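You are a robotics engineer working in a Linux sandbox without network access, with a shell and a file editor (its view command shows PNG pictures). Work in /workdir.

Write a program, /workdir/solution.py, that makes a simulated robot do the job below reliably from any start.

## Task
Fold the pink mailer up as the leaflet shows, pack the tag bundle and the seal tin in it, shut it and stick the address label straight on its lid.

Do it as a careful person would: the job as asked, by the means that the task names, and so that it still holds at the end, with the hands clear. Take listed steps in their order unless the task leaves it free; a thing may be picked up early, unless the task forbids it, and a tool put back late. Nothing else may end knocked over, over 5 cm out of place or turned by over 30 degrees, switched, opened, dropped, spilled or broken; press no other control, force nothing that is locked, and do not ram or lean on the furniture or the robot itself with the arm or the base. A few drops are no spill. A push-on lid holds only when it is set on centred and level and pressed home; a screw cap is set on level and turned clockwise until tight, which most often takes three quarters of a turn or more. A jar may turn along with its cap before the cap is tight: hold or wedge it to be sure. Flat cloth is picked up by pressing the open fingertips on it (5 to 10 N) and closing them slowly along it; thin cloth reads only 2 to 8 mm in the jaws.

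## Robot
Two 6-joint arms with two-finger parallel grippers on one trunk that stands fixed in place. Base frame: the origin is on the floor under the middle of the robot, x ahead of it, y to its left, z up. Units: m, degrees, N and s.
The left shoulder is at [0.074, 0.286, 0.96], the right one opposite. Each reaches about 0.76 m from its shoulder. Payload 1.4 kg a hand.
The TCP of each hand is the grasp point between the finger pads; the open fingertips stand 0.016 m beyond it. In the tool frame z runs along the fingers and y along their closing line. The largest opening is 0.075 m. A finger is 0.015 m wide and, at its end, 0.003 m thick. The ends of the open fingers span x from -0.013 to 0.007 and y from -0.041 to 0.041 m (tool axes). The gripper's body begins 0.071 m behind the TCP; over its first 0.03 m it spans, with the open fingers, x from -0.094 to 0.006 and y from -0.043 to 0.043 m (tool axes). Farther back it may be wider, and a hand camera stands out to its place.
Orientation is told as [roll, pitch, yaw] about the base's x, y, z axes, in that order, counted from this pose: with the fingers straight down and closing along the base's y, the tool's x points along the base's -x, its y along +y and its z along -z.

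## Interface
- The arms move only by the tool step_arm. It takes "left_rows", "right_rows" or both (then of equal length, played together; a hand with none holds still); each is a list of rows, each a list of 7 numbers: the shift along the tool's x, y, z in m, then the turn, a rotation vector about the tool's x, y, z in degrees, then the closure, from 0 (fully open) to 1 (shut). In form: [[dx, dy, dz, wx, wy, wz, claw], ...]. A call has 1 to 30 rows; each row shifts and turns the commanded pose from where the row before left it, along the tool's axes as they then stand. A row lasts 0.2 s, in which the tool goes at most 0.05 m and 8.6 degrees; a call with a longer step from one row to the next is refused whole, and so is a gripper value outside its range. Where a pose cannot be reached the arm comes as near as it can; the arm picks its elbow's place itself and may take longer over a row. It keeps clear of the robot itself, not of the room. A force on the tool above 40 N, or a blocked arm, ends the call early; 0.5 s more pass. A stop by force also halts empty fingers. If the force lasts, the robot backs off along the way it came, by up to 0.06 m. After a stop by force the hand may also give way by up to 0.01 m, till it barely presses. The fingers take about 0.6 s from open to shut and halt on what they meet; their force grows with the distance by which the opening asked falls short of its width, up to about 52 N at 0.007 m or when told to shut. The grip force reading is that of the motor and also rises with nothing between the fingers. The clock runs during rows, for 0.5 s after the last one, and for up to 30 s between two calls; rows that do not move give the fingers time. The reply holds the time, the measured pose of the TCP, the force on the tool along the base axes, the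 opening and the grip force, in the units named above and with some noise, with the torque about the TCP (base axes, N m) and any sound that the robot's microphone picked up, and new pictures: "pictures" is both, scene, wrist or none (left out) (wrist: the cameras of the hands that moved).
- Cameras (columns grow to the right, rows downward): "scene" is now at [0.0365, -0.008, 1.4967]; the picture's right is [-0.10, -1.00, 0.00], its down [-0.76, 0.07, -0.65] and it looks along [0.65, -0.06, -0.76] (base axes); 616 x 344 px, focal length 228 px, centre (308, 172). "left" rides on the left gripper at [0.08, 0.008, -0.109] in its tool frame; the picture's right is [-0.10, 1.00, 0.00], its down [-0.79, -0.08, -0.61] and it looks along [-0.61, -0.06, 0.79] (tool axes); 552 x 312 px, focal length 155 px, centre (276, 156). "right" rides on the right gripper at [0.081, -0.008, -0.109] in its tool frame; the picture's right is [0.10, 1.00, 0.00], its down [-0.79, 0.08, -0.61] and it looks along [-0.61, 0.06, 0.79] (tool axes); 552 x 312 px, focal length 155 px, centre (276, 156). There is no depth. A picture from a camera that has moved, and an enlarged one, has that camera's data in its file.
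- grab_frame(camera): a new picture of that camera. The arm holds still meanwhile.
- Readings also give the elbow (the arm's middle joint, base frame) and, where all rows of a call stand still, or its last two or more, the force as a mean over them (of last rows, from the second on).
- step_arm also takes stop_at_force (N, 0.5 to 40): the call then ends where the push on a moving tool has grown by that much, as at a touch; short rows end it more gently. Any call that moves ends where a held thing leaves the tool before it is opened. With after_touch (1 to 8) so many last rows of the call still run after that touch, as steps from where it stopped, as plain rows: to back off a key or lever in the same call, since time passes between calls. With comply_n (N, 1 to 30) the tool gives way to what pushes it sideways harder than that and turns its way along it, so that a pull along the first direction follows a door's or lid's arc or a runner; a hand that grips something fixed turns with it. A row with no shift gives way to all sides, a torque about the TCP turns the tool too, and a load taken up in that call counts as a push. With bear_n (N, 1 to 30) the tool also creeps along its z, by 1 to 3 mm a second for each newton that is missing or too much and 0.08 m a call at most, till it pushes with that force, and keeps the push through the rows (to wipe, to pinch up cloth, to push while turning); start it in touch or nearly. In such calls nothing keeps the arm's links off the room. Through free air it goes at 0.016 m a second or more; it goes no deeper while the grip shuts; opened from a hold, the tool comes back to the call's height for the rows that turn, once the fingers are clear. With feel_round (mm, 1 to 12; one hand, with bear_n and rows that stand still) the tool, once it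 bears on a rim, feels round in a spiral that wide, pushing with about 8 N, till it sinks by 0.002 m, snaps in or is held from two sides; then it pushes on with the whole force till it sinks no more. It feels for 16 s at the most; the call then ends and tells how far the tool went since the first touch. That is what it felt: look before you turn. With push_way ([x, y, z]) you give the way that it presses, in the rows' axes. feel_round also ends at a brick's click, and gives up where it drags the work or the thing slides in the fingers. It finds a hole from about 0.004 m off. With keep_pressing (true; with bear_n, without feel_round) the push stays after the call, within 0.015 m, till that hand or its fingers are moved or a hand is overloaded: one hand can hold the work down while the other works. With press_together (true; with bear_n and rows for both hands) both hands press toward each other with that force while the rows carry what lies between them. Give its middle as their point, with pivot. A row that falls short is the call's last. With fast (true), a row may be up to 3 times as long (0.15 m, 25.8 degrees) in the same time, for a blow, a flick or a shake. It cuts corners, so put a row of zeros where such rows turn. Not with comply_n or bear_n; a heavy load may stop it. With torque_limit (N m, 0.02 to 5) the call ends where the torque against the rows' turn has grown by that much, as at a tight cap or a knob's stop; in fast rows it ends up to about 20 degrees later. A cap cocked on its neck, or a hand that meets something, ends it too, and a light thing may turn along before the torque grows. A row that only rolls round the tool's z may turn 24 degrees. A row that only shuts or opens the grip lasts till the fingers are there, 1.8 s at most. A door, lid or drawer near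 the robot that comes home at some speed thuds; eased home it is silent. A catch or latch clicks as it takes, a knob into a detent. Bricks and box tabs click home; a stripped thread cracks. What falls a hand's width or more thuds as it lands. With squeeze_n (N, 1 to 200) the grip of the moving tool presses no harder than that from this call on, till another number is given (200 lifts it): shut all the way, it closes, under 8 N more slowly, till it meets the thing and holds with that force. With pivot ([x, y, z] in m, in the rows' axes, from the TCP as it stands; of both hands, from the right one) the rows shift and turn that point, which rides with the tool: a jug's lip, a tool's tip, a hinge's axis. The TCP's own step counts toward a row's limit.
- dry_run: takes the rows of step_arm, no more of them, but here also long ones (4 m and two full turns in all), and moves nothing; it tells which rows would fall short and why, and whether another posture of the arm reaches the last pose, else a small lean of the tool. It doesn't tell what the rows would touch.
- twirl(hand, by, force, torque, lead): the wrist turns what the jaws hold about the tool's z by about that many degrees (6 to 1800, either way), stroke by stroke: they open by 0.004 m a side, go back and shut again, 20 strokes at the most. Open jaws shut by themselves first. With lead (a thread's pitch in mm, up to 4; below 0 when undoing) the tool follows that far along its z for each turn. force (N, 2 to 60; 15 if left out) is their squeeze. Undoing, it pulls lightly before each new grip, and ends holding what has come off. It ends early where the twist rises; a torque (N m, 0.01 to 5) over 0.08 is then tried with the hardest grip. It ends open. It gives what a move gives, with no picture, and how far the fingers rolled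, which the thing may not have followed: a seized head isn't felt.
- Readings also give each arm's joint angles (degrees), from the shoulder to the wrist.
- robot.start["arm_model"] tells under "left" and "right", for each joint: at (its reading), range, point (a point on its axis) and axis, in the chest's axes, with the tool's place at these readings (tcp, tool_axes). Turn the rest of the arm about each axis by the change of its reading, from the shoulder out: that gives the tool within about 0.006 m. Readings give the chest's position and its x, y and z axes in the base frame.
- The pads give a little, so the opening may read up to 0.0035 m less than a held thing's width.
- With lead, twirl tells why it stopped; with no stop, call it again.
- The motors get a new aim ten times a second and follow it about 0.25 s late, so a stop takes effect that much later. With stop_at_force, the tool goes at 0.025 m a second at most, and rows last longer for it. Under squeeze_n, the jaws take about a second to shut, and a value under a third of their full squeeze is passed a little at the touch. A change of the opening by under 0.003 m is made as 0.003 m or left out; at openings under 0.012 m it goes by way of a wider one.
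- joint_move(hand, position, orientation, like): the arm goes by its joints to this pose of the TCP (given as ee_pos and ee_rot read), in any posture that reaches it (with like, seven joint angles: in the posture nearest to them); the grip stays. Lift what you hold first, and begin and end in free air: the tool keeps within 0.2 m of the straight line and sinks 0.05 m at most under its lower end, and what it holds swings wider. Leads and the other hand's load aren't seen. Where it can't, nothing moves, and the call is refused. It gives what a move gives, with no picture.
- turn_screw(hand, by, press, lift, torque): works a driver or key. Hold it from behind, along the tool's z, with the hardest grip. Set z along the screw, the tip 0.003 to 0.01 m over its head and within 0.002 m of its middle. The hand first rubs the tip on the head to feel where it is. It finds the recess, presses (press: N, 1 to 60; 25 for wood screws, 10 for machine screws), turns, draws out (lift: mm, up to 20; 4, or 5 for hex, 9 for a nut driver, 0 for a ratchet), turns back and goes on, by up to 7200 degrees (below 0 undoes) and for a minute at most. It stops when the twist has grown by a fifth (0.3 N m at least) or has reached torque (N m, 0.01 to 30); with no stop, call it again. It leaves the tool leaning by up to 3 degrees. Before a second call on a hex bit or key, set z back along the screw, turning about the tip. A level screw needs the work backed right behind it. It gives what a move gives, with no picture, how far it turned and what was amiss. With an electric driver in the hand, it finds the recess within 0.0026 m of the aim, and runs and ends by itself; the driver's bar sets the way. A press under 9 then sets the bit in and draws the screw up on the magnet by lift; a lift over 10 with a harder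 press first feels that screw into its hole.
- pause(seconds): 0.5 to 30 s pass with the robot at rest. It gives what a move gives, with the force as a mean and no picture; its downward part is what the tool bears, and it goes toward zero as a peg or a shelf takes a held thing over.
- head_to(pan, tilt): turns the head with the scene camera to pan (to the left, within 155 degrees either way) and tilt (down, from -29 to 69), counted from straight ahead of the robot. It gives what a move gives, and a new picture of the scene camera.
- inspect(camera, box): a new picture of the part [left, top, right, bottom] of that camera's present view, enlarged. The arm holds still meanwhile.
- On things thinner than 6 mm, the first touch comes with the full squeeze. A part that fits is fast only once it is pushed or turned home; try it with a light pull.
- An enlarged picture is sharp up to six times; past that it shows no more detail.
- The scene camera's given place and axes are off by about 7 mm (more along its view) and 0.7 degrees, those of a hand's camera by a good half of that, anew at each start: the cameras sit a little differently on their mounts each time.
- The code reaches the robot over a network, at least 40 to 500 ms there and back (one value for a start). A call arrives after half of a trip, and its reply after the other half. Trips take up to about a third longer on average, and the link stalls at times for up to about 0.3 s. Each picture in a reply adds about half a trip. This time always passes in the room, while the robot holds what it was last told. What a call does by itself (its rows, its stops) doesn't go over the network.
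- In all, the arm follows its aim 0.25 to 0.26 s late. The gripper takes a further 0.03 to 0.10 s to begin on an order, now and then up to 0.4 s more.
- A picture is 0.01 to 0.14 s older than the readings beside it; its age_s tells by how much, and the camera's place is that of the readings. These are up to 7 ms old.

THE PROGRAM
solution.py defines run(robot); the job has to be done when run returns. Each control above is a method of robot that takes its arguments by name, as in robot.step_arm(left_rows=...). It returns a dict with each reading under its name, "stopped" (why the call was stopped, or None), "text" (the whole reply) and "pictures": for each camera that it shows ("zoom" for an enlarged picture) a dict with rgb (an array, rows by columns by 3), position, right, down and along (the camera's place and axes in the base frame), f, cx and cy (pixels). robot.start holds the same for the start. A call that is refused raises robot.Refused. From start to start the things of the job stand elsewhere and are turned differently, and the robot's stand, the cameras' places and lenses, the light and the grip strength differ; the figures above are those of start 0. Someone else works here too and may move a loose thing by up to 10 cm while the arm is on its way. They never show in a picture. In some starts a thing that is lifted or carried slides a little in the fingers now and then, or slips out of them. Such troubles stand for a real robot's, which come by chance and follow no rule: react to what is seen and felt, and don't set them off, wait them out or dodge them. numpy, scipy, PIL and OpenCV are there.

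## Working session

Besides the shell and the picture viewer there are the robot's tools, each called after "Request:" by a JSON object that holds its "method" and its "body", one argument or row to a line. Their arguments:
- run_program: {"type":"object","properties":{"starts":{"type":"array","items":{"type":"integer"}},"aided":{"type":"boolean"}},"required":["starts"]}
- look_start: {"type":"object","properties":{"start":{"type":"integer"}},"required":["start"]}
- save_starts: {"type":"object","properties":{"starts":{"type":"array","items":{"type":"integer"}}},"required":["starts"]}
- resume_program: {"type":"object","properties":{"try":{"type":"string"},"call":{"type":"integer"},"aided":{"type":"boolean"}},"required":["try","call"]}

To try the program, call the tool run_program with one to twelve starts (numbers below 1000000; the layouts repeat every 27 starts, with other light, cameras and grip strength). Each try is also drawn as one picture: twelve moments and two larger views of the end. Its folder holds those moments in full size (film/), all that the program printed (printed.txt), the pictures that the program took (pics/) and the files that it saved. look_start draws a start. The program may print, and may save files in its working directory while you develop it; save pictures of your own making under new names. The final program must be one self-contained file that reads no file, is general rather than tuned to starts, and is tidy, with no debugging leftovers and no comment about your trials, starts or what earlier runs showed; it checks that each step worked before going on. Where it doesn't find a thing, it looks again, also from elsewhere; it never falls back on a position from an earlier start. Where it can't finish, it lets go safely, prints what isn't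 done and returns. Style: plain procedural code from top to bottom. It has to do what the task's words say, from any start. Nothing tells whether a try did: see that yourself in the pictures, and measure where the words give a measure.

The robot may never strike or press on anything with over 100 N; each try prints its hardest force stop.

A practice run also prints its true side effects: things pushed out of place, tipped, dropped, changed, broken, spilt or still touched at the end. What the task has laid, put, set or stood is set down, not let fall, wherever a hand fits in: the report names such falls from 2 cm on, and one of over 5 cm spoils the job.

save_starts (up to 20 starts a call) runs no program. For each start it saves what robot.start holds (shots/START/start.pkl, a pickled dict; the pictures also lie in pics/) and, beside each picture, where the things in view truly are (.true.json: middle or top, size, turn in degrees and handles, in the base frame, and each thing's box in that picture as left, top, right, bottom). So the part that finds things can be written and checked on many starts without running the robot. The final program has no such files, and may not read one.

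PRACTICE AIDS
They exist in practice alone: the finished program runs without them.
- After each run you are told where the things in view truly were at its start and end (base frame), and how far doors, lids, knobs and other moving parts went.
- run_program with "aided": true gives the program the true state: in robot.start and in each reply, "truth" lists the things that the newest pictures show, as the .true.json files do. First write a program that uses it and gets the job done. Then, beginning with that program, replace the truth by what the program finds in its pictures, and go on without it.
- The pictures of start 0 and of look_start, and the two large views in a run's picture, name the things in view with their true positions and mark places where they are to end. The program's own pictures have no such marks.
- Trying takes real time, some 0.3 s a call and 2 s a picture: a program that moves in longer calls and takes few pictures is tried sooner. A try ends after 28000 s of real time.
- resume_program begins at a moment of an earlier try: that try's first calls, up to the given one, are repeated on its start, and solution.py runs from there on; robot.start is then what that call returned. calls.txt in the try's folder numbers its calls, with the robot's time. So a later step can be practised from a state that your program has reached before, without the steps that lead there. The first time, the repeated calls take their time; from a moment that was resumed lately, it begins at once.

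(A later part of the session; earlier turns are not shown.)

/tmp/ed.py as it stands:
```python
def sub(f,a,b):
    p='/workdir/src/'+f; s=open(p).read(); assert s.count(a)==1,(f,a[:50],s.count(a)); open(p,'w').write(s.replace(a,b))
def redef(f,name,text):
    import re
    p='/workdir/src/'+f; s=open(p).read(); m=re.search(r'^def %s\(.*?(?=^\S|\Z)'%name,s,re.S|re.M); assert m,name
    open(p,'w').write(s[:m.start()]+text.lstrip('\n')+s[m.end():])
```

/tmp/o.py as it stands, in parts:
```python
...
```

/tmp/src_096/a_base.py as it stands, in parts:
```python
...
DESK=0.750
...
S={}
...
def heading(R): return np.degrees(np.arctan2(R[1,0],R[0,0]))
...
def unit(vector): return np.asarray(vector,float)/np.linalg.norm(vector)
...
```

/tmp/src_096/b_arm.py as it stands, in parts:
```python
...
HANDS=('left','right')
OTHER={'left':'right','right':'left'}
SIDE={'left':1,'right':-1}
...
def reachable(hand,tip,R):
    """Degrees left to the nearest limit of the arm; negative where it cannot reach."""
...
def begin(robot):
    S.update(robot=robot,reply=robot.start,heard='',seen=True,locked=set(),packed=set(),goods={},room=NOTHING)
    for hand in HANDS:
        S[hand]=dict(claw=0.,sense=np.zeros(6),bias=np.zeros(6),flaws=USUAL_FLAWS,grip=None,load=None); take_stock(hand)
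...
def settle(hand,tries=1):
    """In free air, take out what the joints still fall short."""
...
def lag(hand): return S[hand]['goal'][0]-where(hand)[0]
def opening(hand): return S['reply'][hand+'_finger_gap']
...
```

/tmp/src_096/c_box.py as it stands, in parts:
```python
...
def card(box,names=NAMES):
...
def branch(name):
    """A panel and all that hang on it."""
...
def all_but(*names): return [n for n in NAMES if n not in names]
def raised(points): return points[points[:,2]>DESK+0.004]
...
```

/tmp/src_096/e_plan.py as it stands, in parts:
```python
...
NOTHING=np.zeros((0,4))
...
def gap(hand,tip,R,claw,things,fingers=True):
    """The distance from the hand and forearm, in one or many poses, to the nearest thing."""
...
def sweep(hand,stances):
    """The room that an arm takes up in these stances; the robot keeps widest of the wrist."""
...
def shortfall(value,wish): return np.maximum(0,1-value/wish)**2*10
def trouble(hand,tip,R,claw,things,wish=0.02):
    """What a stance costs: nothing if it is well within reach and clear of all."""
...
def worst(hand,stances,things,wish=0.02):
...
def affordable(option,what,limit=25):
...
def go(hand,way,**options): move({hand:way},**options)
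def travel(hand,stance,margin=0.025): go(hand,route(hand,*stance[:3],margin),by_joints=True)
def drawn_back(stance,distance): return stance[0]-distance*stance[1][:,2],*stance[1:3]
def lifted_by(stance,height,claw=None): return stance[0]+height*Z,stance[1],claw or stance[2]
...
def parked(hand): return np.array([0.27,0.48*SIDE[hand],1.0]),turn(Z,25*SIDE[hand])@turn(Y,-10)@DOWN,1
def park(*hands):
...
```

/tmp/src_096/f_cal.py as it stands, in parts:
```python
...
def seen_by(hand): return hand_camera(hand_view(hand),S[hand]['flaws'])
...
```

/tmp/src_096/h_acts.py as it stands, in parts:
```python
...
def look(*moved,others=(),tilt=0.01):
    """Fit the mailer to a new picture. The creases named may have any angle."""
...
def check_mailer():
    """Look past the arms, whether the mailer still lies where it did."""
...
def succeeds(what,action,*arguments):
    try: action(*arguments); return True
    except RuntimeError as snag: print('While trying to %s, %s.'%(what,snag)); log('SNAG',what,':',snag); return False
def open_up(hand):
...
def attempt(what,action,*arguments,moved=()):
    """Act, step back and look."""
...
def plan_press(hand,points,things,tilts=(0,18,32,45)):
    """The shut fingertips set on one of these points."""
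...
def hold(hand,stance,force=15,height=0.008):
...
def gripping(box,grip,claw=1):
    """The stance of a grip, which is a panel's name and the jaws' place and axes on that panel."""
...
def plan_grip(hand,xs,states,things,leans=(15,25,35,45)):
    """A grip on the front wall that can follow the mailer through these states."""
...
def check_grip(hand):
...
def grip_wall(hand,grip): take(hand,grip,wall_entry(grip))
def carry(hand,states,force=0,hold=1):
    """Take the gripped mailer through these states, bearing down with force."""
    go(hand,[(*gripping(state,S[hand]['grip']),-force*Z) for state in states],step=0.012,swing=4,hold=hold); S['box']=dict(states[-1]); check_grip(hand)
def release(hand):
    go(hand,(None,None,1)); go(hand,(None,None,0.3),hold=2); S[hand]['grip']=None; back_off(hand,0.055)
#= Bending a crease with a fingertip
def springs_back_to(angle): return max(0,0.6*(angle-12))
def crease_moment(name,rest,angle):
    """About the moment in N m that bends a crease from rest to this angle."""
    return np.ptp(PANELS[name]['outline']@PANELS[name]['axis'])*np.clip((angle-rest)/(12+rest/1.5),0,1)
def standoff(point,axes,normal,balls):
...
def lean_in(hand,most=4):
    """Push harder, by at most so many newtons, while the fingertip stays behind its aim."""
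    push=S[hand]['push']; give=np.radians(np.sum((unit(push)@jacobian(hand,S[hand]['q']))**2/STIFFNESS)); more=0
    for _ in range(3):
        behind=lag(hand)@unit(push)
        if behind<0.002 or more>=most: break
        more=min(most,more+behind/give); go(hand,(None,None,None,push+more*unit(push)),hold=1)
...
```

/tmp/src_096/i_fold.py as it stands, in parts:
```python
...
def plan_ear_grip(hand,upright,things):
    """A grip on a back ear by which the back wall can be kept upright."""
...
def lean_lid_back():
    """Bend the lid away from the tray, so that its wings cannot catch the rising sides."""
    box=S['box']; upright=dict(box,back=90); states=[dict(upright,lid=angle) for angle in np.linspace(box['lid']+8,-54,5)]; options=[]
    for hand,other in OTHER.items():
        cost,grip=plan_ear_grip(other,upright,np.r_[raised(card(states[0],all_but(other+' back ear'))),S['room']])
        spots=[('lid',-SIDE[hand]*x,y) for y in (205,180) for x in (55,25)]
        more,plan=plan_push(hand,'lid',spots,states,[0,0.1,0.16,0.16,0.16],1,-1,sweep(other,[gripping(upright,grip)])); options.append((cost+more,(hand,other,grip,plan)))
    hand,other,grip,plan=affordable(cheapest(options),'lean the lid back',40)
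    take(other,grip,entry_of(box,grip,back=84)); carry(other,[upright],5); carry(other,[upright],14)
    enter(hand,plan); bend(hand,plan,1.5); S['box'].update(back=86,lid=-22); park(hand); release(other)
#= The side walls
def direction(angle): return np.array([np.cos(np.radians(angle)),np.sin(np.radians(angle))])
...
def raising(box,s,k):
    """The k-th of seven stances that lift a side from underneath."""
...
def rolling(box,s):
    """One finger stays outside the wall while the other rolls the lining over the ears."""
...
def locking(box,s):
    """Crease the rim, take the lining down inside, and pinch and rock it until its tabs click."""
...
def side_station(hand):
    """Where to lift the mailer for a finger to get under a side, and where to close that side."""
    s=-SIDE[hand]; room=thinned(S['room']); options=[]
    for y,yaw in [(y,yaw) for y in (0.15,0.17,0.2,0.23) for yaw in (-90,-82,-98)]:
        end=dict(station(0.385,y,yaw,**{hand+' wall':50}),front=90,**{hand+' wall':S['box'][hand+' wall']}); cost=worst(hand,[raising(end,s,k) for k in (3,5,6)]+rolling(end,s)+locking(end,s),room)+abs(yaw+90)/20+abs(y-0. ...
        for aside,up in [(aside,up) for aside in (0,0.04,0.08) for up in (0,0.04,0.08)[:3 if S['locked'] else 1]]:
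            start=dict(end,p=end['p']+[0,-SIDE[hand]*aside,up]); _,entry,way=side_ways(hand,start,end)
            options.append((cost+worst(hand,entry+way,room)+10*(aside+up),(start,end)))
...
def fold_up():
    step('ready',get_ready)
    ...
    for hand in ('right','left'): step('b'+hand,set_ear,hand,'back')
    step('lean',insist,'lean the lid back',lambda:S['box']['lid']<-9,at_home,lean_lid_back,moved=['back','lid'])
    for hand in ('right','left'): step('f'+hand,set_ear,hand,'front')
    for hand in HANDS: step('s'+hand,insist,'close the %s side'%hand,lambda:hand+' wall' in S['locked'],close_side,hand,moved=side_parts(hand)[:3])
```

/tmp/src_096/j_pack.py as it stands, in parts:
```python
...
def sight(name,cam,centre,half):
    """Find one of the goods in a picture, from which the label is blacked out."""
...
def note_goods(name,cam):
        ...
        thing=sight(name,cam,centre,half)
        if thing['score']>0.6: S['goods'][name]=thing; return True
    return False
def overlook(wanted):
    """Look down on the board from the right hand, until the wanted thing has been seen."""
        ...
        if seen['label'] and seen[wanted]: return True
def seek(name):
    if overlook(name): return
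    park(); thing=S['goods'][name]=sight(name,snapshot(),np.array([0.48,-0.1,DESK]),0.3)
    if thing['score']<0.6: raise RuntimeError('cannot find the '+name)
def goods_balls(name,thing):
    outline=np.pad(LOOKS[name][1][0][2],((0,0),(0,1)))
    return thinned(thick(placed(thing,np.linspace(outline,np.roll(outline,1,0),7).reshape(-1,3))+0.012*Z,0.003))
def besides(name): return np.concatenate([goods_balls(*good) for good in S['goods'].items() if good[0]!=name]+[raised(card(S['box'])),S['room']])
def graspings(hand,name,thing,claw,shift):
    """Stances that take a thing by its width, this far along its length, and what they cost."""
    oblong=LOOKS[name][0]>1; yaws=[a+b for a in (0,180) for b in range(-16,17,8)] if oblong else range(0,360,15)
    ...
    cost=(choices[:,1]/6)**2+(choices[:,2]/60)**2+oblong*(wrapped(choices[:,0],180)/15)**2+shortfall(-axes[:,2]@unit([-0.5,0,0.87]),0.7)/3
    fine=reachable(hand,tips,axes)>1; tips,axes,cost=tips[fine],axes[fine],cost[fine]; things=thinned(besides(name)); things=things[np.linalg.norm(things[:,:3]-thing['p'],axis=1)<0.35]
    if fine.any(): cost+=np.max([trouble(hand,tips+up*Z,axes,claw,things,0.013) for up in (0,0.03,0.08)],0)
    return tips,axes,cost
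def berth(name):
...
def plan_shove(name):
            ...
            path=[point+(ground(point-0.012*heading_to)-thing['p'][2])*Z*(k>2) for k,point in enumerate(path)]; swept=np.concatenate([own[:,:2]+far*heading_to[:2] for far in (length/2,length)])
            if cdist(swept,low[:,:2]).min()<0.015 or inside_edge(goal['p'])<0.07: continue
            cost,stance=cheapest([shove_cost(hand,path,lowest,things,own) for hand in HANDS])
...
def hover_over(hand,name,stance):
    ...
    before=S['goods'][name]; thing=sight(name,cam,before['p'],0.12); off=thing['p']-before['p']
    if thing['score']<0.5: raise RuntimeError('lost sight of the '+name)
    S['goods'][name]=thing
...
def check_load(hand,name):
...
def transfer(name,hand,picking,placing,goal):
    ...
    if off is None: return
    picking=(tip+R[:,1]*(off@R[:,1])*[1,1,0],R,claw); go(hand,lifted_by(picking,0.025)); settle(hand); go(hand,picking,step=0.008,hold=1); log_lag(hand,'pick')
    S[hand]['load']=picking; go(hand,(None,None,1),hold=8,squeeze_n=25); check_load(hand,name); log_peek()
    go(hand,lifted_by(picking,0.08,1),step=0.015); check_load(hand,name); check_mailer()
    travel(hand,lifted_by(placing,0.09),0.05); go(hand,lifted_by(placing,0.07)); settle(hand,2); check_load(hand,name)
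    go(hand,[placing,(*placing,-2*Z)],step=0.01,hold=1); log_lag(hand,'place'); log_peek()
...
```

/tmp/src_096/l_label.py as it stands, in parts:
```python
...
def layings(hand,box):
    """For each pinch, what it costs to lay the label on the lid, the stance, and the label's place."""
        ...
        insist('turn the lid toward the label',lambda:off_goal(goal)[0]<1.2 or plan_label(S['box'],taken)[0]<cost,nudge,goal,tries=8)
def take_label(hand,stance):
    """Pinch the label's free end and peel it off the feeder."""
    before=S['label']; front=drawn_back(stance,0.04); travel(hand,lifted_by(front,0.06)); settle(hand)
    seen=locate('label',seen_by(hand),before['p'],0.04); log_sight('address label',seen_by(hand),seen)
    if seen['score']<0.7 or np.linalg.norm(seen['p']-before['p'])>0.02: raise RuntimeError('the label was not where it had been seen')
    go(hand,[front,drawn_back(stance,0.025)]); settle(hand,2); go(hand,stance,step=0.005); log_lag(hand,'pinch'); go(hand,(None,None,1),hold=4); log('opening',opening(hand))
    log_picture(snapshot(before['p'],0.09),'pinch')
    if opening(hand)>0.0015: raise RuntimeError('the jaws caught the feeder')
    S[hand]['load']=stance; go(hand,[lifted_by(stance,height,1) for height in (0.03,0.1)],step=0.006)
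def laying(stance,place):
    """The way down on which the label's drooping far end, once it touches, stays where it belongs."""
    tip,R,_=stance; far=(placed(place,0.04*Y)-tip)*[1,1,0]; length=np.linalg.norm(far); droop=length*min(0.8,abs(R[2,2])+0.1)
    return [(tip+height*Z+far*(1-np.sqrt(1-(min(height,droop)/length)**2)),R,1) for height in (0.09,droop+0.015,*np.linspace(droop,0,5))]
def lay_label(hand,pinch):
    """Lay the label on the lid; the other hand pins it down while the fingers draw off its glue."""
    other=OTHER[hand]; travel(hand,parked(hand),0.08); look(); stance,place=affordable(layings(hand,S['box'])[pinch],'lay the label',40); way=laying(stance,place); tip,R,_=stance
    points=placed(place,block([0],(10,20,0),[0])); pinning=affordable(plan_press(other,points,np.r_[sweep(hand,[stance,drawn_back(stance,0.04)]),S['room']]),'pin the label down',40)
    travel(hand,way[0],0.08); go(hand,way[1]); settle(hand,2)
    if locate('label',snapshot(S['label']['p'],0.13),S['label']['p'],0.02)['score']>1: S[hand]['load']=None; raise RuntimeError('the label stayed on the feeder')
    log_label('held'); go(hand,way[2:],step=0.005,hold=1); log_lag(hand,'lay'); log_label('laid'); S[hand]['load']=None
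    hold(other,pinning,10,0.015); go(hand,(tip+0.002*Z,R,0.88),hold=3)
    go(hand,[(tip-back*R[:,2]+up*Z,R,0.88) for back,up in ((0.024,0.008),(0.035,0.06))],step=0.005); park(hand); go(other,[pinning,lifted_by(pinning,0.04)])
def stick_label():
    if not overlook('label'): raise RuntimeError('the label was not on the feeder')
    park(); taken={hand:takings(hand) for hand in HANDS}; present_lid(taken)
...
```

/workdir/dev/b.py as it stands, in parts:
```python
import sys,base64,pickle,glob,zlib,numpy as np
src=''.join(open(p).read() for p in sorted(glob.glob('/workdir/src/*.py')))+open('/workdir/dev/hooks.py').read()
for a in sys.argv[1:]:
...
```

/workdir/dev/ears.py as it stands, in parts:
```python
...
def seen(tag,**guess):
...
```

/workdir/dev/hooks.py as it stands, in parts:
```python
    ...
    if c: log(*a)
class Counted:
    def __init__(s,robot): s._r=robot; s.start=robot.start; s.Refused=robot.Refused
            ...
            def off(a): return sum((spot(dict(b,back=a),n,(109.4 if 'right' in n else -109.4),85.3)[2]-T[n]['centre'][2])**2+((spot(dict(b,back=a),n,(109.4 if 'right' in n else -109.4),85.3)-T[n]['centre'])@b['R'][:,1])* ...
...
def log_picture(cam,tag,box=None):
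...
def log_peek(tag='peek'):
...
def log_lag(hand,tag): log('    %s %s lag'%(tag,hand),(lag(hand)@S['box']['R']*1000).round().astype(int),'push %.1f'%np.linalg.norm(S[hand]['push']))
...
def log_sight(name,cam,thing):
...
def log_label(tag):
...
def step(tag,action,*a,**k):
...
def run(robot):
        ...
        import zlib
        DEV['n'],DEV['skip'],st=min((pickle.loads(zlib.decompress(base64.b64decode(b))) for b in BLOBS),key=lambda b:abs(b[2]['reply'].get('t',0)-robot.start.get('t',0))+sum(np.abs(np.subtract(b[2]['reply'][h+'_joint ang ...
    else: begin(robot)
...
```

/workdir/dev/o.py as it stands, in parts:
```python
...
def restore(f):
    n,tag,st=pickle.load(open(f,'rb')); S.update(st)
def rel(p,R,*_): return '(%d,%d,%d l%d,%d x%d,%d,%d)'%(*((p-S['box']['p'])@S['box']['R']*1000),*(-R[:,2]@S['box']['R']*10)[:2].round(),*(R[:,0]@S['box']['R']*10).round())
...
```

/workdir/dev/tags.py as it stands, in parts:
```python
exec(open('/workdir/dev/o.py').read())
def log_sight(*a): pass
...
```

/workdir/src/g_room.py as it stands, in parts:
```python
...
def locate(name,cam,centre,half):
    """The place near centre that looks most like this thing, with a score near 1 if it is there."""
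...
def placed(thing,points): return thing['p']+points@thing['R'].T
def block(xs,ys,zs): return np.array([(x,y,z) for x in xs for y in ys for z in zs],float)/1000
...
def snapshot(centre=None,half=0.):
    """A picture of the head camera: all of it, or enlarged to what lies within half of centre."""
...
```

```bash
cd /workdir; cat > /tmp/e.py <<'E'
exec(open('/workdir/dev/ed.py').read())
# A
redef('l_label.py','take_label','''
def take_label(hand,stance):
    """Pinch the label's free end and peel it off the feeder."""
    before=S['label']['p']; travel(hand,lifted_by(drawn_back(stance,0.04),0.06)); settle(hand)
    cam=seen_by(hand); seen=locate('label',cam,before,0.06); log_sight('address label',cam,seen)
    # This view is too flat to tell the distance, but it tells how the hand lies across it.
    ray=unit(before-cam['p']); off=seen['p']-before; sideways=off-ray*(off@ray); log('label off',off*1000,sideways*1000)
    if seen['score']<0.7 or np.linalg.norm(off)>0.045 or np.linalg.norm(sideways)>0.022: raise RuntimeError('the label was not where it had been seen')
    stance=(stance[0]+0.8*sideways,*stance[1:]); go(hand,[drawn_back(stance,far) for far in (0.04,0.025)]); settle(hand,2)
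    go(hand,stance,step=0.005); log_lag(hand,'pinch'); go(hand,(None,None,1),hold=4); log('opening',opening(hand))
    log_picture(snapshot(before,0.09),'pinch')
    if opening(hand)>0.0015: raise RuntimeError('the jaws caught the feeder')
    S[hand]['load']=stance; go(hand,[lifted_by(stance,height,1) for height in (0.03,0.1)],step=0.006); travel(hand,parked(hand),0.08)
    left=locate('label',snapshot(before,0.13),before,0.02); log('left',left['score'],left['p']-before)
    if left['score']>1.25 and np.linalg.norm(left['p']-before)<0.015: S[hand]['load']=None; raise RuntimeError('the label stayed on the feeder')
''')
redef('l_label.py','lay_label','''
def lay_label(hand,pinch):
    """Lay the label on the lid; the other hand pins it down while the fingers draw off its glue."""
    other=OTHER[hand]; look(); stance,place=affordable(layings(hand,S['box'])[pinch],'lay the label',40); way=laying(stance,place); tip,R,_=stance
    leaving=[(tip-back*R[:,2]+up*Z,R,0.88) for back,up in ((0.024,0.008),(0.035,0.06))]; points=placed(place,block([0],(10,20,0),[0]))
    pinning=affordable(plan_press(other,points,np.r_[sweep(hand,[stance,*leaving]),S['room']]),'pin the label down',40)
    travel(hand,way[0],0.08); go(hand,way[1]); settle(hand,2)
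    log_label('held'); go(hand,way[2:],step=0.005,hold=1); log_lag(hand,'lay'); log_label('laid'); S[hand]['load']=None
    hold(other,pinning,10,0.015); go(hand,(tip+0.002*Z,R,0.88),hold=3)
    go(hand,leaving,step=0.005); park(hand); go(other,[pinning,lifted_by(pinning,0.04)])
''')
# C
sub('j_pack.py',"[raised(card(S['box'])),S['room']])","[raised(card(S['box'])),S['room'],S['feeder']+[0,0,0,0.006]])")
sub('j_pack.py',"""    fine=reachable(hand,tips,axes)>1; tips""","""    for tip,R,_ in S['tried']: cost+=8*(np.linalg.norm(tips-tip,axis=1)<0.03)*(axes[:,:,2]@R[:,2]>0.94)
    fine=reachable(hand,tips,axes)>1; tips""")
sub('b_arm.py',"goods={},room=NOTHING)","goods={},tried=[],room=NOTHING)")
sub('j_pack.py',"""settle(hand); go(hand,picking,step=0.008,hold=1); log_lag(hand,'pick')
    S[hand]['load']=picking; go(hand,(None,None,1),hold=8,squeeze_n=25); check_load(hand,name); log_peek()
    go(hand,lifted_by(picking,0.08,1),step=0.015); check_load(hand,name); check_mailer()
""","""settle(hand); S['tried'].append(picking)
    go(hand,[picking,(*picking,-2*Z)],step=0.008,hold=1); log_lag(hand,'pick')
    if lag(hand)[2]<-0.008: raise RuntimeError('a finger came down on something')
    S[hand]['load']=picking; go(hand,(None,None,1,-2*Z),hold=8,squeeze_n=25); check_load(hand,name); S['tried'].pop(); log_peek()
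    go(hand,[(*picking[:2],1),lifted_by(picking,0.08,1)],step=0.015); check_load(hand,name); check_mailer()
""")
sub('j_pack.py',"if thing['score']>0.6: S['goods'][name]=thing; return True","if thing['score']>0.65: S['goods'][name]=thing; return True")
sub('j_pack.py',"if thing['score']<0.5: raise RuntimeError('lost sight","if thing['score']<0.6: raise RuntimeError('lost sight")
redef('j_pack.py','seek','''
def seek(name):
    """Look for a thing on the board, then around it, then on the way to the mailer."""
    if overlook(name): return
    park(); board=placed(S['label'],-0.1*Y)*[1,1,0]+DESK*Z
    for centre in (board,(board+S['box']['p'])/2,S['box']['p']):
        thing=sight(name,snapshot(centre,0.22),centre,0.18)
        if thing['score']>0.65: S['goods'][name]=thing; return
    raise RuntimeError('cannot find the '+name)
''')
sub('j_pack.py',"if cdist(swept,low[:,:2]).min()<0.015 or","if cdist(swept,low[:,:2]).min()<min(0.015,cdist(own[:,:2],low[:,:2]).min()-0.003) or")
# E
sub('i_fold.py',"""        cost,grip=plan_ear_grip(other,upright,np.r_[raised(card(states[0],all_but(other+' back ear'))),S['room']])
        spots=[('lid',-SIDE[hand]*x,y) for y in (205,180) for x in (55,25)]
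""","""        if S['locked']: cost,grip=plan_grip(other,[-20,20],[box],np.r_[raised(card(states[0],branch('lid'))),S['room']])
        else: cost,grip=plan_ear_grip(other,upright,np.r_[raised(card(states[0],all_but(other+' back ear'))),S['room']])
        spots=[('lid',-SIDE[hand]*x,y) for x in (-10,25,55) for y in (205,180)]
""")
sub('i_fold.py',"#= The side walls","""def set_lid(most,tries):
    for _ in range(tries):
        if S['box']['lid']>most: attempt('lean the lid back',at_home,lean_lid_back,moved=['back','lid'])
#= The side walls""")
sub('i_fold.py',"step('lean',insist,'lean the lid back',lambda:S['box']['lid']<-9,at_home,lean_lid_back,moved=['back','lid'])","step('lean',set_lid,-9,3)")
sub('i_fold.py',"for hand in HANDS: step('s'+hand,insist,","for hand in HANDS: step('l'+hand,set_lid,3,1); step('s'+hand,insist,")
# F
sub('h_acts.py',"(12+rest/1.5)","(12+max(rest,0)/1.5)")
sub('h_acts.py',"""    push=S[hand]['push']; give=""","""    push=S[hand]['push']
    if not push.any(): return
    give=""")
sub('h_acts.py',"except RuntimeError as snag: print('While trying to %s, %s.'%(what,snag)); log('SNAG',what,':',snag); return False","except Exception as snag: print('While trying to %s: %s.'%(what,snag)); log('SNAG',what,':',snag); log_trace(snag); return False")
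# G
redef('h_acts.py','carry','''
def carry(hand,states,force=0,hold=1):
    """Take the gripped mailer through these states, and then bear down with force."""
    way=[gripping(state,S[hand]['grip']) for state in states]; forces=np.unique(np.linspace(min(force,-S[hand]['push'][2]),force,4))
    go(hand,[(*stance,-forces[0]*Z) for stance in way]+[(*way[-1],-more*Z) for more in forces[1:]],step=0.012,swing=4,hold=hold); S['box']=dict(states[-1]); check_grip(hand)
''')
sub('i_fold.py',"cost=worst(hand,[raising(end,s,k) for k in (3,5,6)]+rolling(end,s)+locking(end,s),room)+","cost=worst(hand,[drawn_back(raising(end,s,1),0.05)]+[raising(end,s,k) for k in (1,3,5,6)]+rolling(end,s)+locking(end,s),room)+")
s=open('/workdir/dev/hooks.py').read()
s=s.replace("class Counted","def log_trace(e):\n    if not isinstance(e,RuntimeError): log('TRACE',traceback.format_exc()[-900:])\nclass Counted").replace("S.setdefault('seen',True);","S.setdefault('seen',True); S.setdefault('tried',[]);")
open('/workdir/dev/hooks.py','w').write(s)
s=open('/workdir/dev/o.py').read().replace("S.update(st)","S.update(st); S.setdefault('tried',[])")
open('/workdir/dev/o.py','w').write(s)
E
python3 /tmp/e.py; cat dev/pk.py; cat > /tmp/g.py <<'E'
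exec(open('/workdir/dev/o.py').read())
def log(*a): print('   ',*a,end='')
for f in sorted(glob.glob('runs/09[036]_*/mark_sright.pkl')):
    restore(f); print(f[5:17],end='')
    try:
        a,b=side_station('right'); print(' end',(b['p'][:2]*1000).round(),round(heading(b['R'])),'start',((a['p']-b['p'])*1000).round())
    except RuntimeError as e: print(e)
E
time python3 /tmp/g.py
```

```text
exec(open('/workdir/dev/lay.py').read())
log=lambda *a:print('   ',*a,end=';')
for k in map(int,sys.argv[1:]):
    layout_state(k); print('layout',k)
    for name in GOODS:
        for it in range(5):
            t=time.time(); th=S['goods'][name]; print(' ',name[:3],(th['p'][:2]*1000).round(),round(heading(th['R'])),end='')
            try: a,hand,*plan=plan_step(name)
            except RuntimeError as e: print(e); break
            st=plan[0][0] if a is shove else plan[0]
            print(' ->',a.__name__,hand,(plan[-1]['p'][:2]*1000).round(),'r%d h%d g%d lean%d'%(reachable(hand,*st[:2]),1000*headroom(hand,*st),1000*gap(hand,*st,besides(name)),np.degrees(np.arccos(-st[1][2,2]))),'%.0fs'%(time.time()-t))
            S['goods'][name]=plan[-1]
            if is_inside(plan[-1]['p']): break
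        S['goods'][name]=berth(name); S['packed'].add(name)
090_start1/m    close the right side cost 7.5 end [385. 230.] -82 start [ 0.  0. 80.]
090_start10/    close the right side cost 0.8 end [385. 150.] -82 start [ 0.  0. 40.]
090_start8/m    close the right side cost 1.2 end [385. 150.] -82 start [ 0.  0. 80.]
093_start0/m    close the right side cost 2.8 end [385. 200.] -82 start [ 0.  0. 80.]
093_start12/    close the right side cost 3.6 end [385. 230.] -82 start [ 0.  0. 80.]
093_start13/    close the right side cost 0.8 end [385. 150.] -82 start [ 0.  0. 40.]
093_start15/    close the right side cost 12.2 end [385. 230.] -90 start [ 0.  0. 80.]
093_start16/    close the right side cost 0.8 end [385. 150.] -82 start [ 0.  0. 40.]
093_start17/    close the right side cost 0.8 end [370. 150.] -82 start [ 0.  0. 40.]
093_start2/m    close the right side cost 2.2 end [385. 200.] -82 start [ 0.  0. 80.]
093_start21/    close the right side cost 2.2 end [403. 200.] -90 start [ 0.  0. 40.]
093_start26/    close the right side cost 1.2 end [385. 150.] -82 start [ 0.  0. 80.]
093_start4/m    close the right side cost 2.2 end [413. 200.] -90 start [ 0.  0. 80.]
093_start7/m    close the right side cost 0.8 end [385. 150.] -82 start [ 0.  0. 40.]
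096_start28/    close the right side cost 6.7 end [385. 230.] -82 start [ 0.  0. 80.]
096_start30/    close the right side cost 0.8 end [385. 150.] -82 start [ 0.  0. 40.]
096_start32/    close the right side cost 1.8 end [408. 200.] -90 start [ 0.  0. 80.]
096_start35/    close the right side cost 1.2 end [385. 150.] -82 start [ 0.  0. 80.]
096_start36/    close the right side cost 3.6 end [385. 230.] -82 start [ 0.  0. 80.]
096_start37/    close the right side cost 0.8 end [385. 150.] -82 start [ 0.  0. 40.]
096_start41/    close the right side cost 0.8 end [385. 150.] -82 start [ 0.  0. 40.]
096_start45/    close the right side cost 0.8 end [385. 150.] -82 start [ 0.  0. 40.]
096_start46/    close the right side cost 5.2 end [414. 200.] -90 start [0. 0. 0.]
096_start47/    close the right side cost 9.4 end [385. 230.] -82 start [ 0. 40. 40.]
096_start50/    close the right side cost 0.8 end [385. 150.] -82 start [ 0.  0. 40.]
real	0m45.042s
user	0m43.221s
sys	0m1.795s
```

```bash
cd /workdir; python3 - <<'E'
exec(open('/workdir/dev/ed.py').read())
sub('i_fold.py',"for y in (0.15,0.17,0.2,0.23) for yaw","for y in (0.15,0.17,0.2,0.23,0.26) for yaw")
E
sed -i "s#glob.glob('runs/09\[036\]_\*/mark_sright.pkl')#['runs/%s/mark_sright.pkl'%k for k in ('090_start1','093_start15','096_start28','096_start47')]#" /tmp/g.py; python3 /tmp/g.py; sed -i "s/^    layout_state(k);/    layout_state(k); S['tried']=[];/" dev/pk.py; python3 dev/pk.py 4 21 23 24 26 8 20
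```

```text
090_start1/m    close the right side cost 7.5 end [385. 230.] -82 start [ 0.  0. 80.]
093_start15/    close the right side cost 12.2 end [385. 230.] -90 start [ 0.  0. 80.]
096_start28/    close the right side cost 6.7 end [385. 230.] -82 start [ 0.  0. 80.]
096_start47/    close the right side cost 9.4 end [385. 230.] -82 start [ 0. 40. 40.]
layout 4
  tag [ 636. -149.] 81    direct 61.2;    relay 36.1;    shove 68.6 now 33.4;    pack the tag bundle cost 42.1; -> transfer right [ 510. -410.] r6 h17 g-1 lean37 3s
  tag [ 510. -410.] 36    direct 3.1;    pack the tag bundle cost 3.1; -> transfer right [393. 175.] r62 h52 g93 lean29 0s
  sea [ 712. -161.] 81    direct 27.4;    relay 21.4;    pack the seal tin cost 27.4; -> transfer right [397. 114.] r10 h29 g17 lean45 1s
layout 21
  tag [645. -75.] 109    direct 111.7;    relay inf;    shove inf now 104.5;    pack the tag bundle cost 111.7;found no room to pack the tag bundle
  sea [718. -50.] 109    direct 209.7;    relay 203.4;    shove 60.9 now 198.0; -> shove right [ 738. -107.] r7 h38 g6 lean51 2s
  sea [ 738. -107.] 109    direct 55.2;    relay 49.0;    shove 183.1 now 45.4;    pack the seal tin cost 55.0; -> transfer right [ 510. -410.] r2 h9 g6 lean53 2s
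  sea [ 510. -410.] -14    direct 4.1;    pack the seal tin cost 4.1; -> transfer right [397. 114.] r68 h51 g123 lean22 0s
layout 23
  tag [ 588. -210.] 122    direct 32.8;    relay 12.3;    pack the tag bundle cost 18.3; -> transfer right [390. -50.] r14 h22 g8 lean30 2s
  tag [390. -50.] -13    direct 3.0;    pack the tag bundle cost 3.0; -> transfer left [393. 175.] r50 h47 g20 lean15 1s
  sea [ 653. -169.] 122    direct 7.5;    pack the seal tin cost 7.5; -> transfer right [397. 114.] r22 h42 g20 lean37 0s
layout 24
  tag [ 670. -143.] 163    direct 33.1;    relay 22.7;    pack the tag bundle cost 28.7; -> transfer right [540. -80.] r12 h28 g7 lean45 1s
  tag [540. -80.] 25    direct 3.1;    pack the tag bundle cost 3.1; -> transfer right [393. 175.] r62 h52 g42 lean29 0s
  sea [693. -69.] 163    direct 36.9;    relay 30.7;    shove 20.8 now 27.2; -> shove right [684. -98.] r17 h15 g10 lean65 3s
  sea [684. -98.] 163    direct 15.3;    pack the seal tin cost 15.3; -> transfer right [397. 114.] r15 h26 g11 lean45 0s
layout 26
  tag [ 648. -276.] 87    direct 84.1;    relay 79.7;    shove 90.9 now 76.5;    pack the tag bundle cost 84.1;found no room to pack the tag bundle
  sea [ 725. -280.] 87    direct 36.9;    relay 30.7;    shove 21.3 now 27.2; -> shove right [ 722. -340.] r9 h37 g12 lean39 3s
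  sea [ 722. -340.] 87    direct 21.0;    pack the seal tin cost 21.0; -> transfer right [397. 114.] r11 h26 g5 lean45 0s
layout 8
  tag [ 485. -161.] -178    direct 15.4;    pack the tag bundle cost 15.4; -> transfer right [393. 175.] r64 h58 g8 lean31 0s
  sea [483. -84.] -178    direct 4.1;    pack the seal tin cost 4.1; -> transfer right [397. 114.] r28 h60 g28 lean22 1s
layout 20
  tag [ 469. -272.] 53    direct 11.9;    pack the tag bundle cost 11.9; -> transfer right [393. 175.] r48 h58 g8 lean31 0s
  sea [ 530. -318.] 53    direct 4.1;    pack the seal tin cost 4.1; -> transfer right [397. 114.] r50 h60 g59 lean22 0s
```

```bash
cd /workdir; python3 - <<'E'
exec(open('/workdir/dev/ed.py').read())
sub('i_fold.py',"for y in (0.15,0.17,0.2,0.23,0.26) for yaw","for y in (0.15,0.17,0.2,0.23) for yaw")
sub('j_pack.py',",S['room'],S['feeder']+[0,0,0,0.006]])",",S['room']])")
sub('j_pack.py',"    if fine.any(): cost+=np.max([trouble(hand,tips+up*Z,axes,claw,things,0.013) for up in (0,0.03,0.08)],0)\n","    if fine.any(): cost+=np.max([trouble(hand,tips+up*Z,axes,claw,things,0.013) for up in (0,0.03,0.08)],0)+0.5*shortfall(gap(hand,tips,axes,claw,S['feeder']),0.025)\n")
E
python3 dev/pk.py 4 21 23 24 26 8 20
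```

```text
layout 4
  tag [ 636. -149.] 81    direct 63.5;    relay 34.5;    shove 73.9 now 31.3;    pack the tag bundle cost 40.5; -> transfer right [ 510. -410.] r3 h16 g5 lean37 2s
  tag [ 510. -410.] 36    direct 3.1;    pack the tag bundle cost 3.1; -> transfer right [393. 175.] r62 h52 g99 lean29 0s
  sea [ 712. -161.] 81    direct 27.4;    relay 21.4;    pack the seal tin cost 27.4; -> transfer right [397. 114.] r10 h29 g17 lean45 0s
layout 21
  tag [645. -75.] 109    direct 125.9;    relay inf;    shove 89.0 now 118.6; -> shove right [635. -47.] r6 h25 g-1 lean51 1s
  tag [635. -47.] 109    direct 81.3;    relay inf;    shove inf now 70.5;    pack the tag bundle cost 81.3;found no room to pack the tag bundle
  sea [718. -50.] 109    direct 185.0;    relay 178.8;    shove 59.8 now 175.3; -> shove right [ 738. -107.] r7 h38 g6 lean51 1s
  sea [ 738. -107.] 109    direct 54.0;    relay 47.8;    shove 174.2 now 44.3;    pack the seal tin cost 53.8; -> transfer right [ 510. -410.] r2 h9 g12 lean53 1s
  sea [ 510. -410.] -14    direct 4.1;    pack the seal tin cost 4.1; -> transfer right [397. 114.] r68 h51 g129 lean22 0s
layout 23
  tag [ 588. -210.] 122    direct 33.4;    relay 10.6;    pack the tag bundle cost 16.6; -> transfer right [390. -50.] r20 h16 g11 lean37 1s
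  tag [390. -50.] -13    direct 3.0;    pack the tag bundle cost 3.0; -> transfer left [393. 175.] r50 h47 g20 lean15 0s
  sea [ 653. -169.] 122    direct 7.5;    pack the seal tin cost 7.5; -> transfer right [397. 114.] r22 h42 g20 lean37 0s
layout 24
  tag [ 670. -143.] 163    direct 33.1;    relay 22.7;    pack the tag bundle cost 28.7; -> transfer right [540. -80.] r12 h28 g7 lean45 1s
  tag [540. -80.] 25    direct 3.1;    pack the tag bundle cost 3.1; -> transfer right [393. 175.] r62 h52 g42 lean29 0s
  sea [693. -69.] 163    direct 36.9;    relay 30.7;    shove 18.4 now 27.2; -> shove right [684. -98.] r17 h15 g10 lean65 2s
  sea [684. -98.] 163    direct 15.3;    pack the seal tin cost 15.3; -> transfer right [397. 114.] r15 h26 g11 lean45 0s
layout 26
  tag [ 648. -276.] 87    direct 97.6;    relay 85.0;    shove 89.2 now 81.4;    pack the tag bundle cost 91.0;found no room to pack the tag bundle
  sea [ 725. -280.] 87    direct 36.9;    relay 30.7;    shove 23.8 now 27.2; -> shove right [ 722. -340.] r9 h37 g12 lean39 2s
  sea [ 722. -340.] 87    direct 23.9;    relay 17.9;    pack the seal tin cost 23.9; -> transfer right [397. 114.] r11 h26 g11 lean45 1s
layout 8
  tag [ 485. -161.] -178    direct 15.4;    pack the tag bundle cost 15.4; -> transfer right [393. 175.] r64 h58 g8 lean31 0s
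  sea [483. -84.] -178    direct 4.1;    pack the seal tin cost 4.1; -> transfer right [397. 114.] r28 h60 g28 lean22 0s
layout 20
  tag [ 469. -272.] 53    direct 11.9;    pack the tag bundle cost 11.9; -> transfer right [393. 175.] r48 h58 g8 lean31 0s
  sea [ 530. -318.] 53    direct 4.1;    pack the seal tin cost 4.1; -> transfer right [397. 114.] r50 h60 g59 lean22 0s
```

```bash
cd /workdir; for s in 21 26 4; do echo "--- $s"; sed -n '/#### tag/,$p' runs/093_start$s/log.txt | grep -vE 'sight|peek|SOUND' | cut -c1-150 | head -32; done; cat dev/lay.py
```

```text
--- 21
[383] #### tag  t=859 real=1543
[384] == pack the tag bundle
[384] == move the mailer into place
[384] move the mailer cost 0.0
[388] grip left front [-0.025 -0.088  0.   ] opening 0.0013
[394]   look (399 141 -87 t0) 0.66 T(410 134 751 -88 t0)  lid -15 LG 18/25
[398] direct 107.0 slide 61.1
[398] slide the tag bundle cost 61.1
[398] SNAG found no room to slide the tag bundle
[403]   look (399 141 -87 t0) 0.70 T(410 134 751 -88 t0)  lid -15 LG 18/28
[404] == pack the tag bundle
[408] direct 101.8 slide 60.9
[408] slide the tag bundle cost 60.9
[408] SNAG found no room to slide the tag bundle
[413]   look (399 141 -87 t0) 0.71 T(410 134 751 -88 t0)  lid -15 LG 18/26
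[414] FAILED         ^^^^^^^^^^^^^^^^^^^^^^^^^^^^^^^^^^^^^
RuntimeError: could not pack the tag bundle

--- 26
[423] #### tag  t=1038 real=1726
[424] == pack the tag bundle
[428] direct 84.2 slide 23.6
[428] slide the tag bundle cost 23.6
[433]     hold right lag [-4 11  4] push 4.0
[437]     slide right lag [0 1 3] push 3.1
[444] direct 42.4 slide 12.3
[444] slide the tag bundle cost 12.3
[449]     hold right lag [-1  2  7] push 4.0
[453]     slide right lag [-1  0  8] push 0.5
[460] direct 43.2 slide 10.3
[460] slide the tag bundle cost 10.3
[466]     hold right lag [2 5 6] push 4.0
[470]     slide right lag [ 1  8 11] push 1.1
[477] direct 5.0 slide inf
[477] pack the tag bundle cost 5.0
[484]     pick right lag [ 4  0 -1] push 0.0
[485] load tag bundle 0.0422
[487]   stopped: stopped in row 6 (right hand): the held thing left the tool; the commanded pose is now the
[488] load tag bundle 0.0
[488] SNAG the tag bundle is not in the jaws
[492]   look (382 146 -89 t0) 0.69 T(395 146 751 -90 t0)  lid -18 LG 9/14
[493] == pack the tag bundle
[497] direct 6.6 slide inf
[497] pack the tag bundle cost 6.6
[505]     pick right lag [4 0 1] push 0.0
[506] load tag bundle 0.0415
[508] load tag bundle 0.0415
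[509]   look (381 146 -89 t0) 0.68 T(395 146 751 -90 t0)  lid ?/-18 LG ?/14
[509] route 149
[514] load tag bundle 0.0415
[515]     place right lag [-1  2 -2] push 2.0
--- 4
[439] #### tag  t=1068 real=1776
[440] == pack the tag bundle
[440] == move the mailer into place
[440] move the mailer cost 0.0
[444] grip left front [-0.025 -0.088  0.   ] opening 0.0013
[450] poor look 0.65 T(413 140 751 -87 t0)  lid -14 LG 18/27
[451]   look (416 140 -86 t0) 0.65 T(413 140 751 -87 t0)  lid -14 LG 18/27
[455] direct 56.5 slide 11.4
[455] slide the tag bundle cost 11.4
[460]     hold right lag [-2  3  8] push 4.0
[464]     slide right lag [-2  1  8] push 0.3
[470] direct 15.4 slide 8.4
[470] slide the tag bundle cost 8.4
[475]     hold right lag [-3  8 12] push 4.0
[479]     slide right lag [-3  2  6] push 1.0
[485] direct 7.2 slide inf
[485] pack the tag bundle cost 7.2
[493]     pick right lag [1 2 2] push 0.0
[494] load tag bundle 0.0419
[496] load tag bundle 0.0419
[497] poor look 0.65 T(413 140 751 -87 t0)  lid ?/-12 LG 18/26
[497]   look (415 140 -86 t0) 0.65 T(413 140 751 -87 t0)  lid ?/-12 LG 18/26
[497] route 196
[502] load tag bundle 0.0419
[503]     place right lag [-5  3  6] push 2.0
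[509] poor look 0.64 T(414 139 751 -87 t0)  lid -14 LG 18/28
[510]   look (416 139 -86 t0) 0.66 T(414 139 751 -87 t0)  lid -14 LG 18/27
[511] #### sea  t=1206 real=1955
[512] == pack the seal tin
[517] direct 27.8 slide 10.0
[517] slide the seal tin cost 10.0
[522]     hold right lag [-1  8  8] push 4.0
exec(open('/workdir/dev/o.py').read())
def layout_state(k,goods=True):
    restore('/workdir/runs/093_start0/mark_tag.pkl'); S['goods']={}; S['packed']=set()
    T={}
    for f in glob.glob('/workdir/shots/%d/pics/*.true.json'%k):
        j=json.load(open(f)); T.update({t['name']:t for t in (j if isinstance(j,list) else j['things'])})
    S['fixed']=NOTHING
    for f in sorted(glob.glob('/workdir/runs/*_start%d/mark_back.pkl'%k))[-1:]:
        st=pickle.load(open(f,'rb'))[2]; S.update({n:st[n] for n in ('fixed','space','edge') if n in st})
    L=T.get('address label'); B=T.get('swap goods board'); F=T.get('label feeder')
    label=dict(p=np.array(L['centre']),R=turn(Z,L['yaw'])); place_feeder(label)
    for name,d in (('tag bundle',0.09),('seal tin',0.167)):
        t=T.get(name); p=np.array(t['centre']) if t else placed(label,np.array([0,-d,0])); S['goods'][name]=dict(p=np.r_[p[:2],BOARD_TOP],R=turn(Z,t['yaw'] if t else L['yaw']),score=1)
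    S['box']=dict(S['box'],**lying_at(0.395,0.14,-86))
```

```bash
cd /workdir; sed -n '/#### sea/,$p' runs/093_start4/log.txt | grep -vE 'peek|SOUND' | cut -c1-150 | head -50; sed -n '/#### tag/,/pick right/p' runs/093_start26/log.txt | grep 'sight tag' | cut -c1-150;  sed -n '/#### tag/,/pick right/p' runs/093_start4/log.txt | grep 'sight tag' | cut -c1-150; grep -n -A22 'def plan_slide' /tmp/src_093/j_pack.py; grep -n -A9 '^def slide' /tmp/src_093/j_pack.py
```

```text
[511] #### sea  t=1206 real=1955
[512]   sight seal tin [367. 126. 768.] 0 0.00 (array([ 712., -161.,  767.]), 81.0, 0)
[512] == pack the seal tin
[513]   sight tag bundle [417. 173. 760.] 23 0.94 (array([411., 172., 761.]), 23.0, 0)
[514]   sight address label [ 550. -133.  834.] 82 1.47 (array([ 546., -135.,  834.]), 81.0, 0)
[517]   sight address label [ 550. -137.  834.] 82 1.26 (array([ 546., -135.,  834.]), 81.0, 0)
[517]   sight seal tin [ 711. -161.  776.] 0 1.89 (array([ 712., -161.,  767.]), 81.0, 0)
[517] direct 27.8 slide 10.0
[517] slide the seal tin cost 10.0
[522]     hold right lag [-1  8  8] push 4.0
[526]     slide right lag [-1  2  1] push 1.5
[529]   sight address label [ 550. -133.  834.] 82 1.46 (array([ 546., -135.,  834.]), 81.0, 0)
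[532]   sight address label [ 549. -136.  834.] 82 1.26 (array([ 546., -135.,  834.]), 81.0, 0)
[532]   sight seal tin [ 709. -162.  776.] 0 1.85 (array([ 710., -163.,  767.]), 82.0, 0)
[532] direct 25.2 slide 10.2
[532] slide the seal tin cost 10.2
[538]     hold right lag [-1  7  7] push 4.0
[542]     slide right lag [0 2 2] push 1.2
[545]   sight address label [ 550. -133.  834.] 82 1.46 (array([ 546., -135.,  834.]), 81.0, 0)
[549]   sight address label [ 549. -136.  834.] 82 1.28 (array([ 546., -135.,  834.]), 81.0, 0)
[549]   sight seal tin [ 710. -163.  776.] 0 1.89 (array([ 710., -163.,  767.]), 82.0, 0)
[549] direct 26.1 slide 10.2
[549] slide the seal tin cost 10.2
[555]     hold right lag [0 6 8] push 4.0
[559]     slide right lag [0 4 7] push 0.2
[562]   sight address label [ 550. -133.  834.] 82 1.46 (array([ 546., -135.,  834.]), 81.0, 0)
[566]   sight address label [ 549. -136.  834.] 82 1.26 (array([ 546., -135.,  834.]), 81.0, 0)
[566]   sight seal tin [ 709. -163.  776.] 0 1.84 (array([ 710., -163.,  767.]), 82.0, 0)
[566] direct 25.0 slide 10.2
[566] slide the seal tin cost 10.2
[572]     hold right lag [0 3 8] push 4.0
[576]     slide right lag [ 1  6 12] push 1.0
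[579]   sight address label [ 550. -133.  834.] 82 1.46 (array([ 546., -135.,  834.]), 81.0, 0)
[583]   sight address label [ 549. -136.  834.] 82 1.27 (array([ 546., -135.,  834.]), 81.0, 0)
[583]   sight seal tin [ 709. -162.  776.] 0 1.84 (array([ 710., -163.,  767.]), 82.0, 0)
[583] direct 25.2 slide 10.2
[583] slide the seal tin cost 10.2
[589]     hold right lag [0 4 8] push 4.0
[593]     slide right lag [-1  5 10] push 0.6
[596]   sight address label [ 550. -133.  834.] 82 1.46 (array([ 546., -135.,  834.]), 81.0, 0)
[600]   sight address label [ 550. -136.  834.] 82 1.27 (array([ 546., -135.,  834.]), 81.0, 0)
[600]   sight seal tin [ 710. -162.  776.] 0 1.85 (array([ 710., -163.,  767.]), 82.0, 0)
[600] SNAG the seal tin could not be lined up
[605] poor look 0.63 T(414 139 751 -87 t0)  lid -14 LG 18/26
[606]   look (417 140 -86 t0) 0.63 T(414 139 751 -87 t0)  lid -14 LG 18/26
[607]   sight seal tin [368. 130. 768.] 0 0.00 (array([ 710., -163.,  767.]), 82.0, 0)
[607] == pack the seal tin
[608]   sight tag bundle [417. 174. 760.] 23 0.94 (array([411., 172., 761.]), 23.0, 0)
[609]   sight address label [ 550. -133.  834.] 82 1.47 (array([ 546., -135.,  834.]), 81.0, 0)
[612]   sight address label [ 549. -136.  834.] 82 1.27 (array([ 546., -135.,  834.]), 81.0, 0)
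[424]   sight tag bundle [346. 173. 760.] 67 0.09 (array([ 648., -276.,  768.]), 87.0, 0)
[428]   sight tag bundle [ 637. -277.  768.] 88 0.97 (array([ 648., -276.,  768.]), 87.0, 0)
[444]   sight tag bundle [ 634. -332.  768.] 102 0.97 (array([ 643., -330.,  768.]), 101.0, 0)
[460]   sight tag bundle [ 631. -359.  768.] 97 0.97 (array([ 639., -357.,  768.]), 95.0, 0)
[477]   sight tag bundle [ 599. -390.  759.] 42 0.96 (array([ 607., -385.,  764.]), 42.0, 8)
[481]   sight tag bundle [ 598. -384.  759.] 44 0.75 (array([ 607., -385.,  764.]), 42.0, 8)
[440]   sight tag bundle [373. 120. 760.] 78 0.39 (array([ 636., -149.,  768.]), 81.0, 0)
[455]   sight tag bundle [ 638. -150.  768.] 82 0.96 (array([ 636., -149.,  768.]), 81.0, 0)
[470]   sight tag bundle [ 623. -228.  768.] 82 0.99 (array([ 619., -227.,  768.]), 82.0, 0)
[485]   sight tag bundle [ 600. -259.  759.] 72 1.00 (array([ 596., -255.,  764.]), 71.0, 8)
[490]   sight tag bundle [ 605. -253.  759.] 72 0.76 (array([ 598., -257.,  764.]), 74.0, 8)
64:def plan_slide(name):
65-    """The hand and stances that drag the thing by its top to where it is easier to take."""
66-    thing=S['goods'][name]; things=thinned(besides(name)); low=things[things[:,2]<BOARD_TOP+0.03]; places=[]; options=[]; label=S['label']; x,y,_=(thing['p']-label['p'])@label['R']
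67-    for across,along in [(side*across,along) for side in (-1,1) for across,along in ((0.06,0),(0.06,-0.03),(0.135,0),(0.135,0.05),(0.135,0.1))]:
68-        end=placed(label,np.array([across,y+along,0])); end[2]=ground(end); corner=placed(label,np.array([across,min(y,y+along),0]))*[1,1,0]+thing['p']*Z
69-        path=np.r_[np.linspace(thing['p'],corner,4),np.linspace(corner,end,3)[1:]]; swept=np.concatenate([goods_balls(name,dict(thing,p=p)) for p in path[1:]])
70-        if cdist(swept[:,:3],low[:,:3]).min()>0.018 and inside_edge(end)>0.07: places.append(dict(thing,p=end,path=path))
71-    axes=STANCES[STANCES[:,2,2]<-0.55]; lowest=(CORNERS@axes[:,2].T).min(0)[:,None]*Z
72-    for place,(later,_) in zip(places,plan_packing(name,places)):
73-        for hand in HANDS:
74-            tips=place['path'][:,None]+0.017*Z-lowest; fine=(reachable(hand,tips,axes)>1).all(0)
75-            if not fine.any(): continue
76-            cost=np.max([trouble(hand,row[fine],axes[fine],1,things,0.016) for row in (*tips,tips[0]+0.04*Z)],0)+1+axes[fine,2,2]; k=cost.argmin()
77-            options.append((2*cost[k]+later+30*np.linalg.norm(place['p']-thing['p']),(hand,[(tip,axes[fine][k],1) for tip in tips[:,fine][:,k]])))
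78-    return cheapest(options)
79-def hover_over(hand,name,stance):
80-    """Bring the hand over a thing; how far that lies from where it was taken to be, if near."""
81-    park(OTHER[hand]); travel(hand,lifted_by(stance,0.055)); settle(hand,2); cam=seen_by(hand)
82-    before=S['goods'][name]; thing=sight(name,cam,before['p'],0.12); off=thing['p']-before['p']
83-    if thing['score']<0.5: raise RuntimeError('lost sight of the '+name)
84-    S['goods'][name]=thing
85-    if np.linalg.norm(off)<0.015 and abs(wrapped(heading(thing['R'])-heading(before['R']),180))<10: return off
86-def slide(name,hand,way):
86:def slide(name,hand,way):
87-    park(OTHER[hand]); hold(hand,way[0],4,0.012); follow(hand,[(*stance,-4*Z) for stance in way[1:]+way[-1:]*3],4); log_lag(hand,'slide'); log_peek()
88-    go(hand,[lifted_by(way[-1],height) for height in (0.005,0.06)])
89-def check_load(hand,name):
90-    log('load',name,opening(hand))
91-    if opening(hand)<0.004: S[hand]['load']=None
92-    if not -0.012<opening(hand)-GOODS[name][0]<0.008: raise RuntimeError('the %s is not in the jaws'%name)
93-def pack(name):
94-    for other in list(S['packed']): is_packed(other)
95-    seek(name)
```

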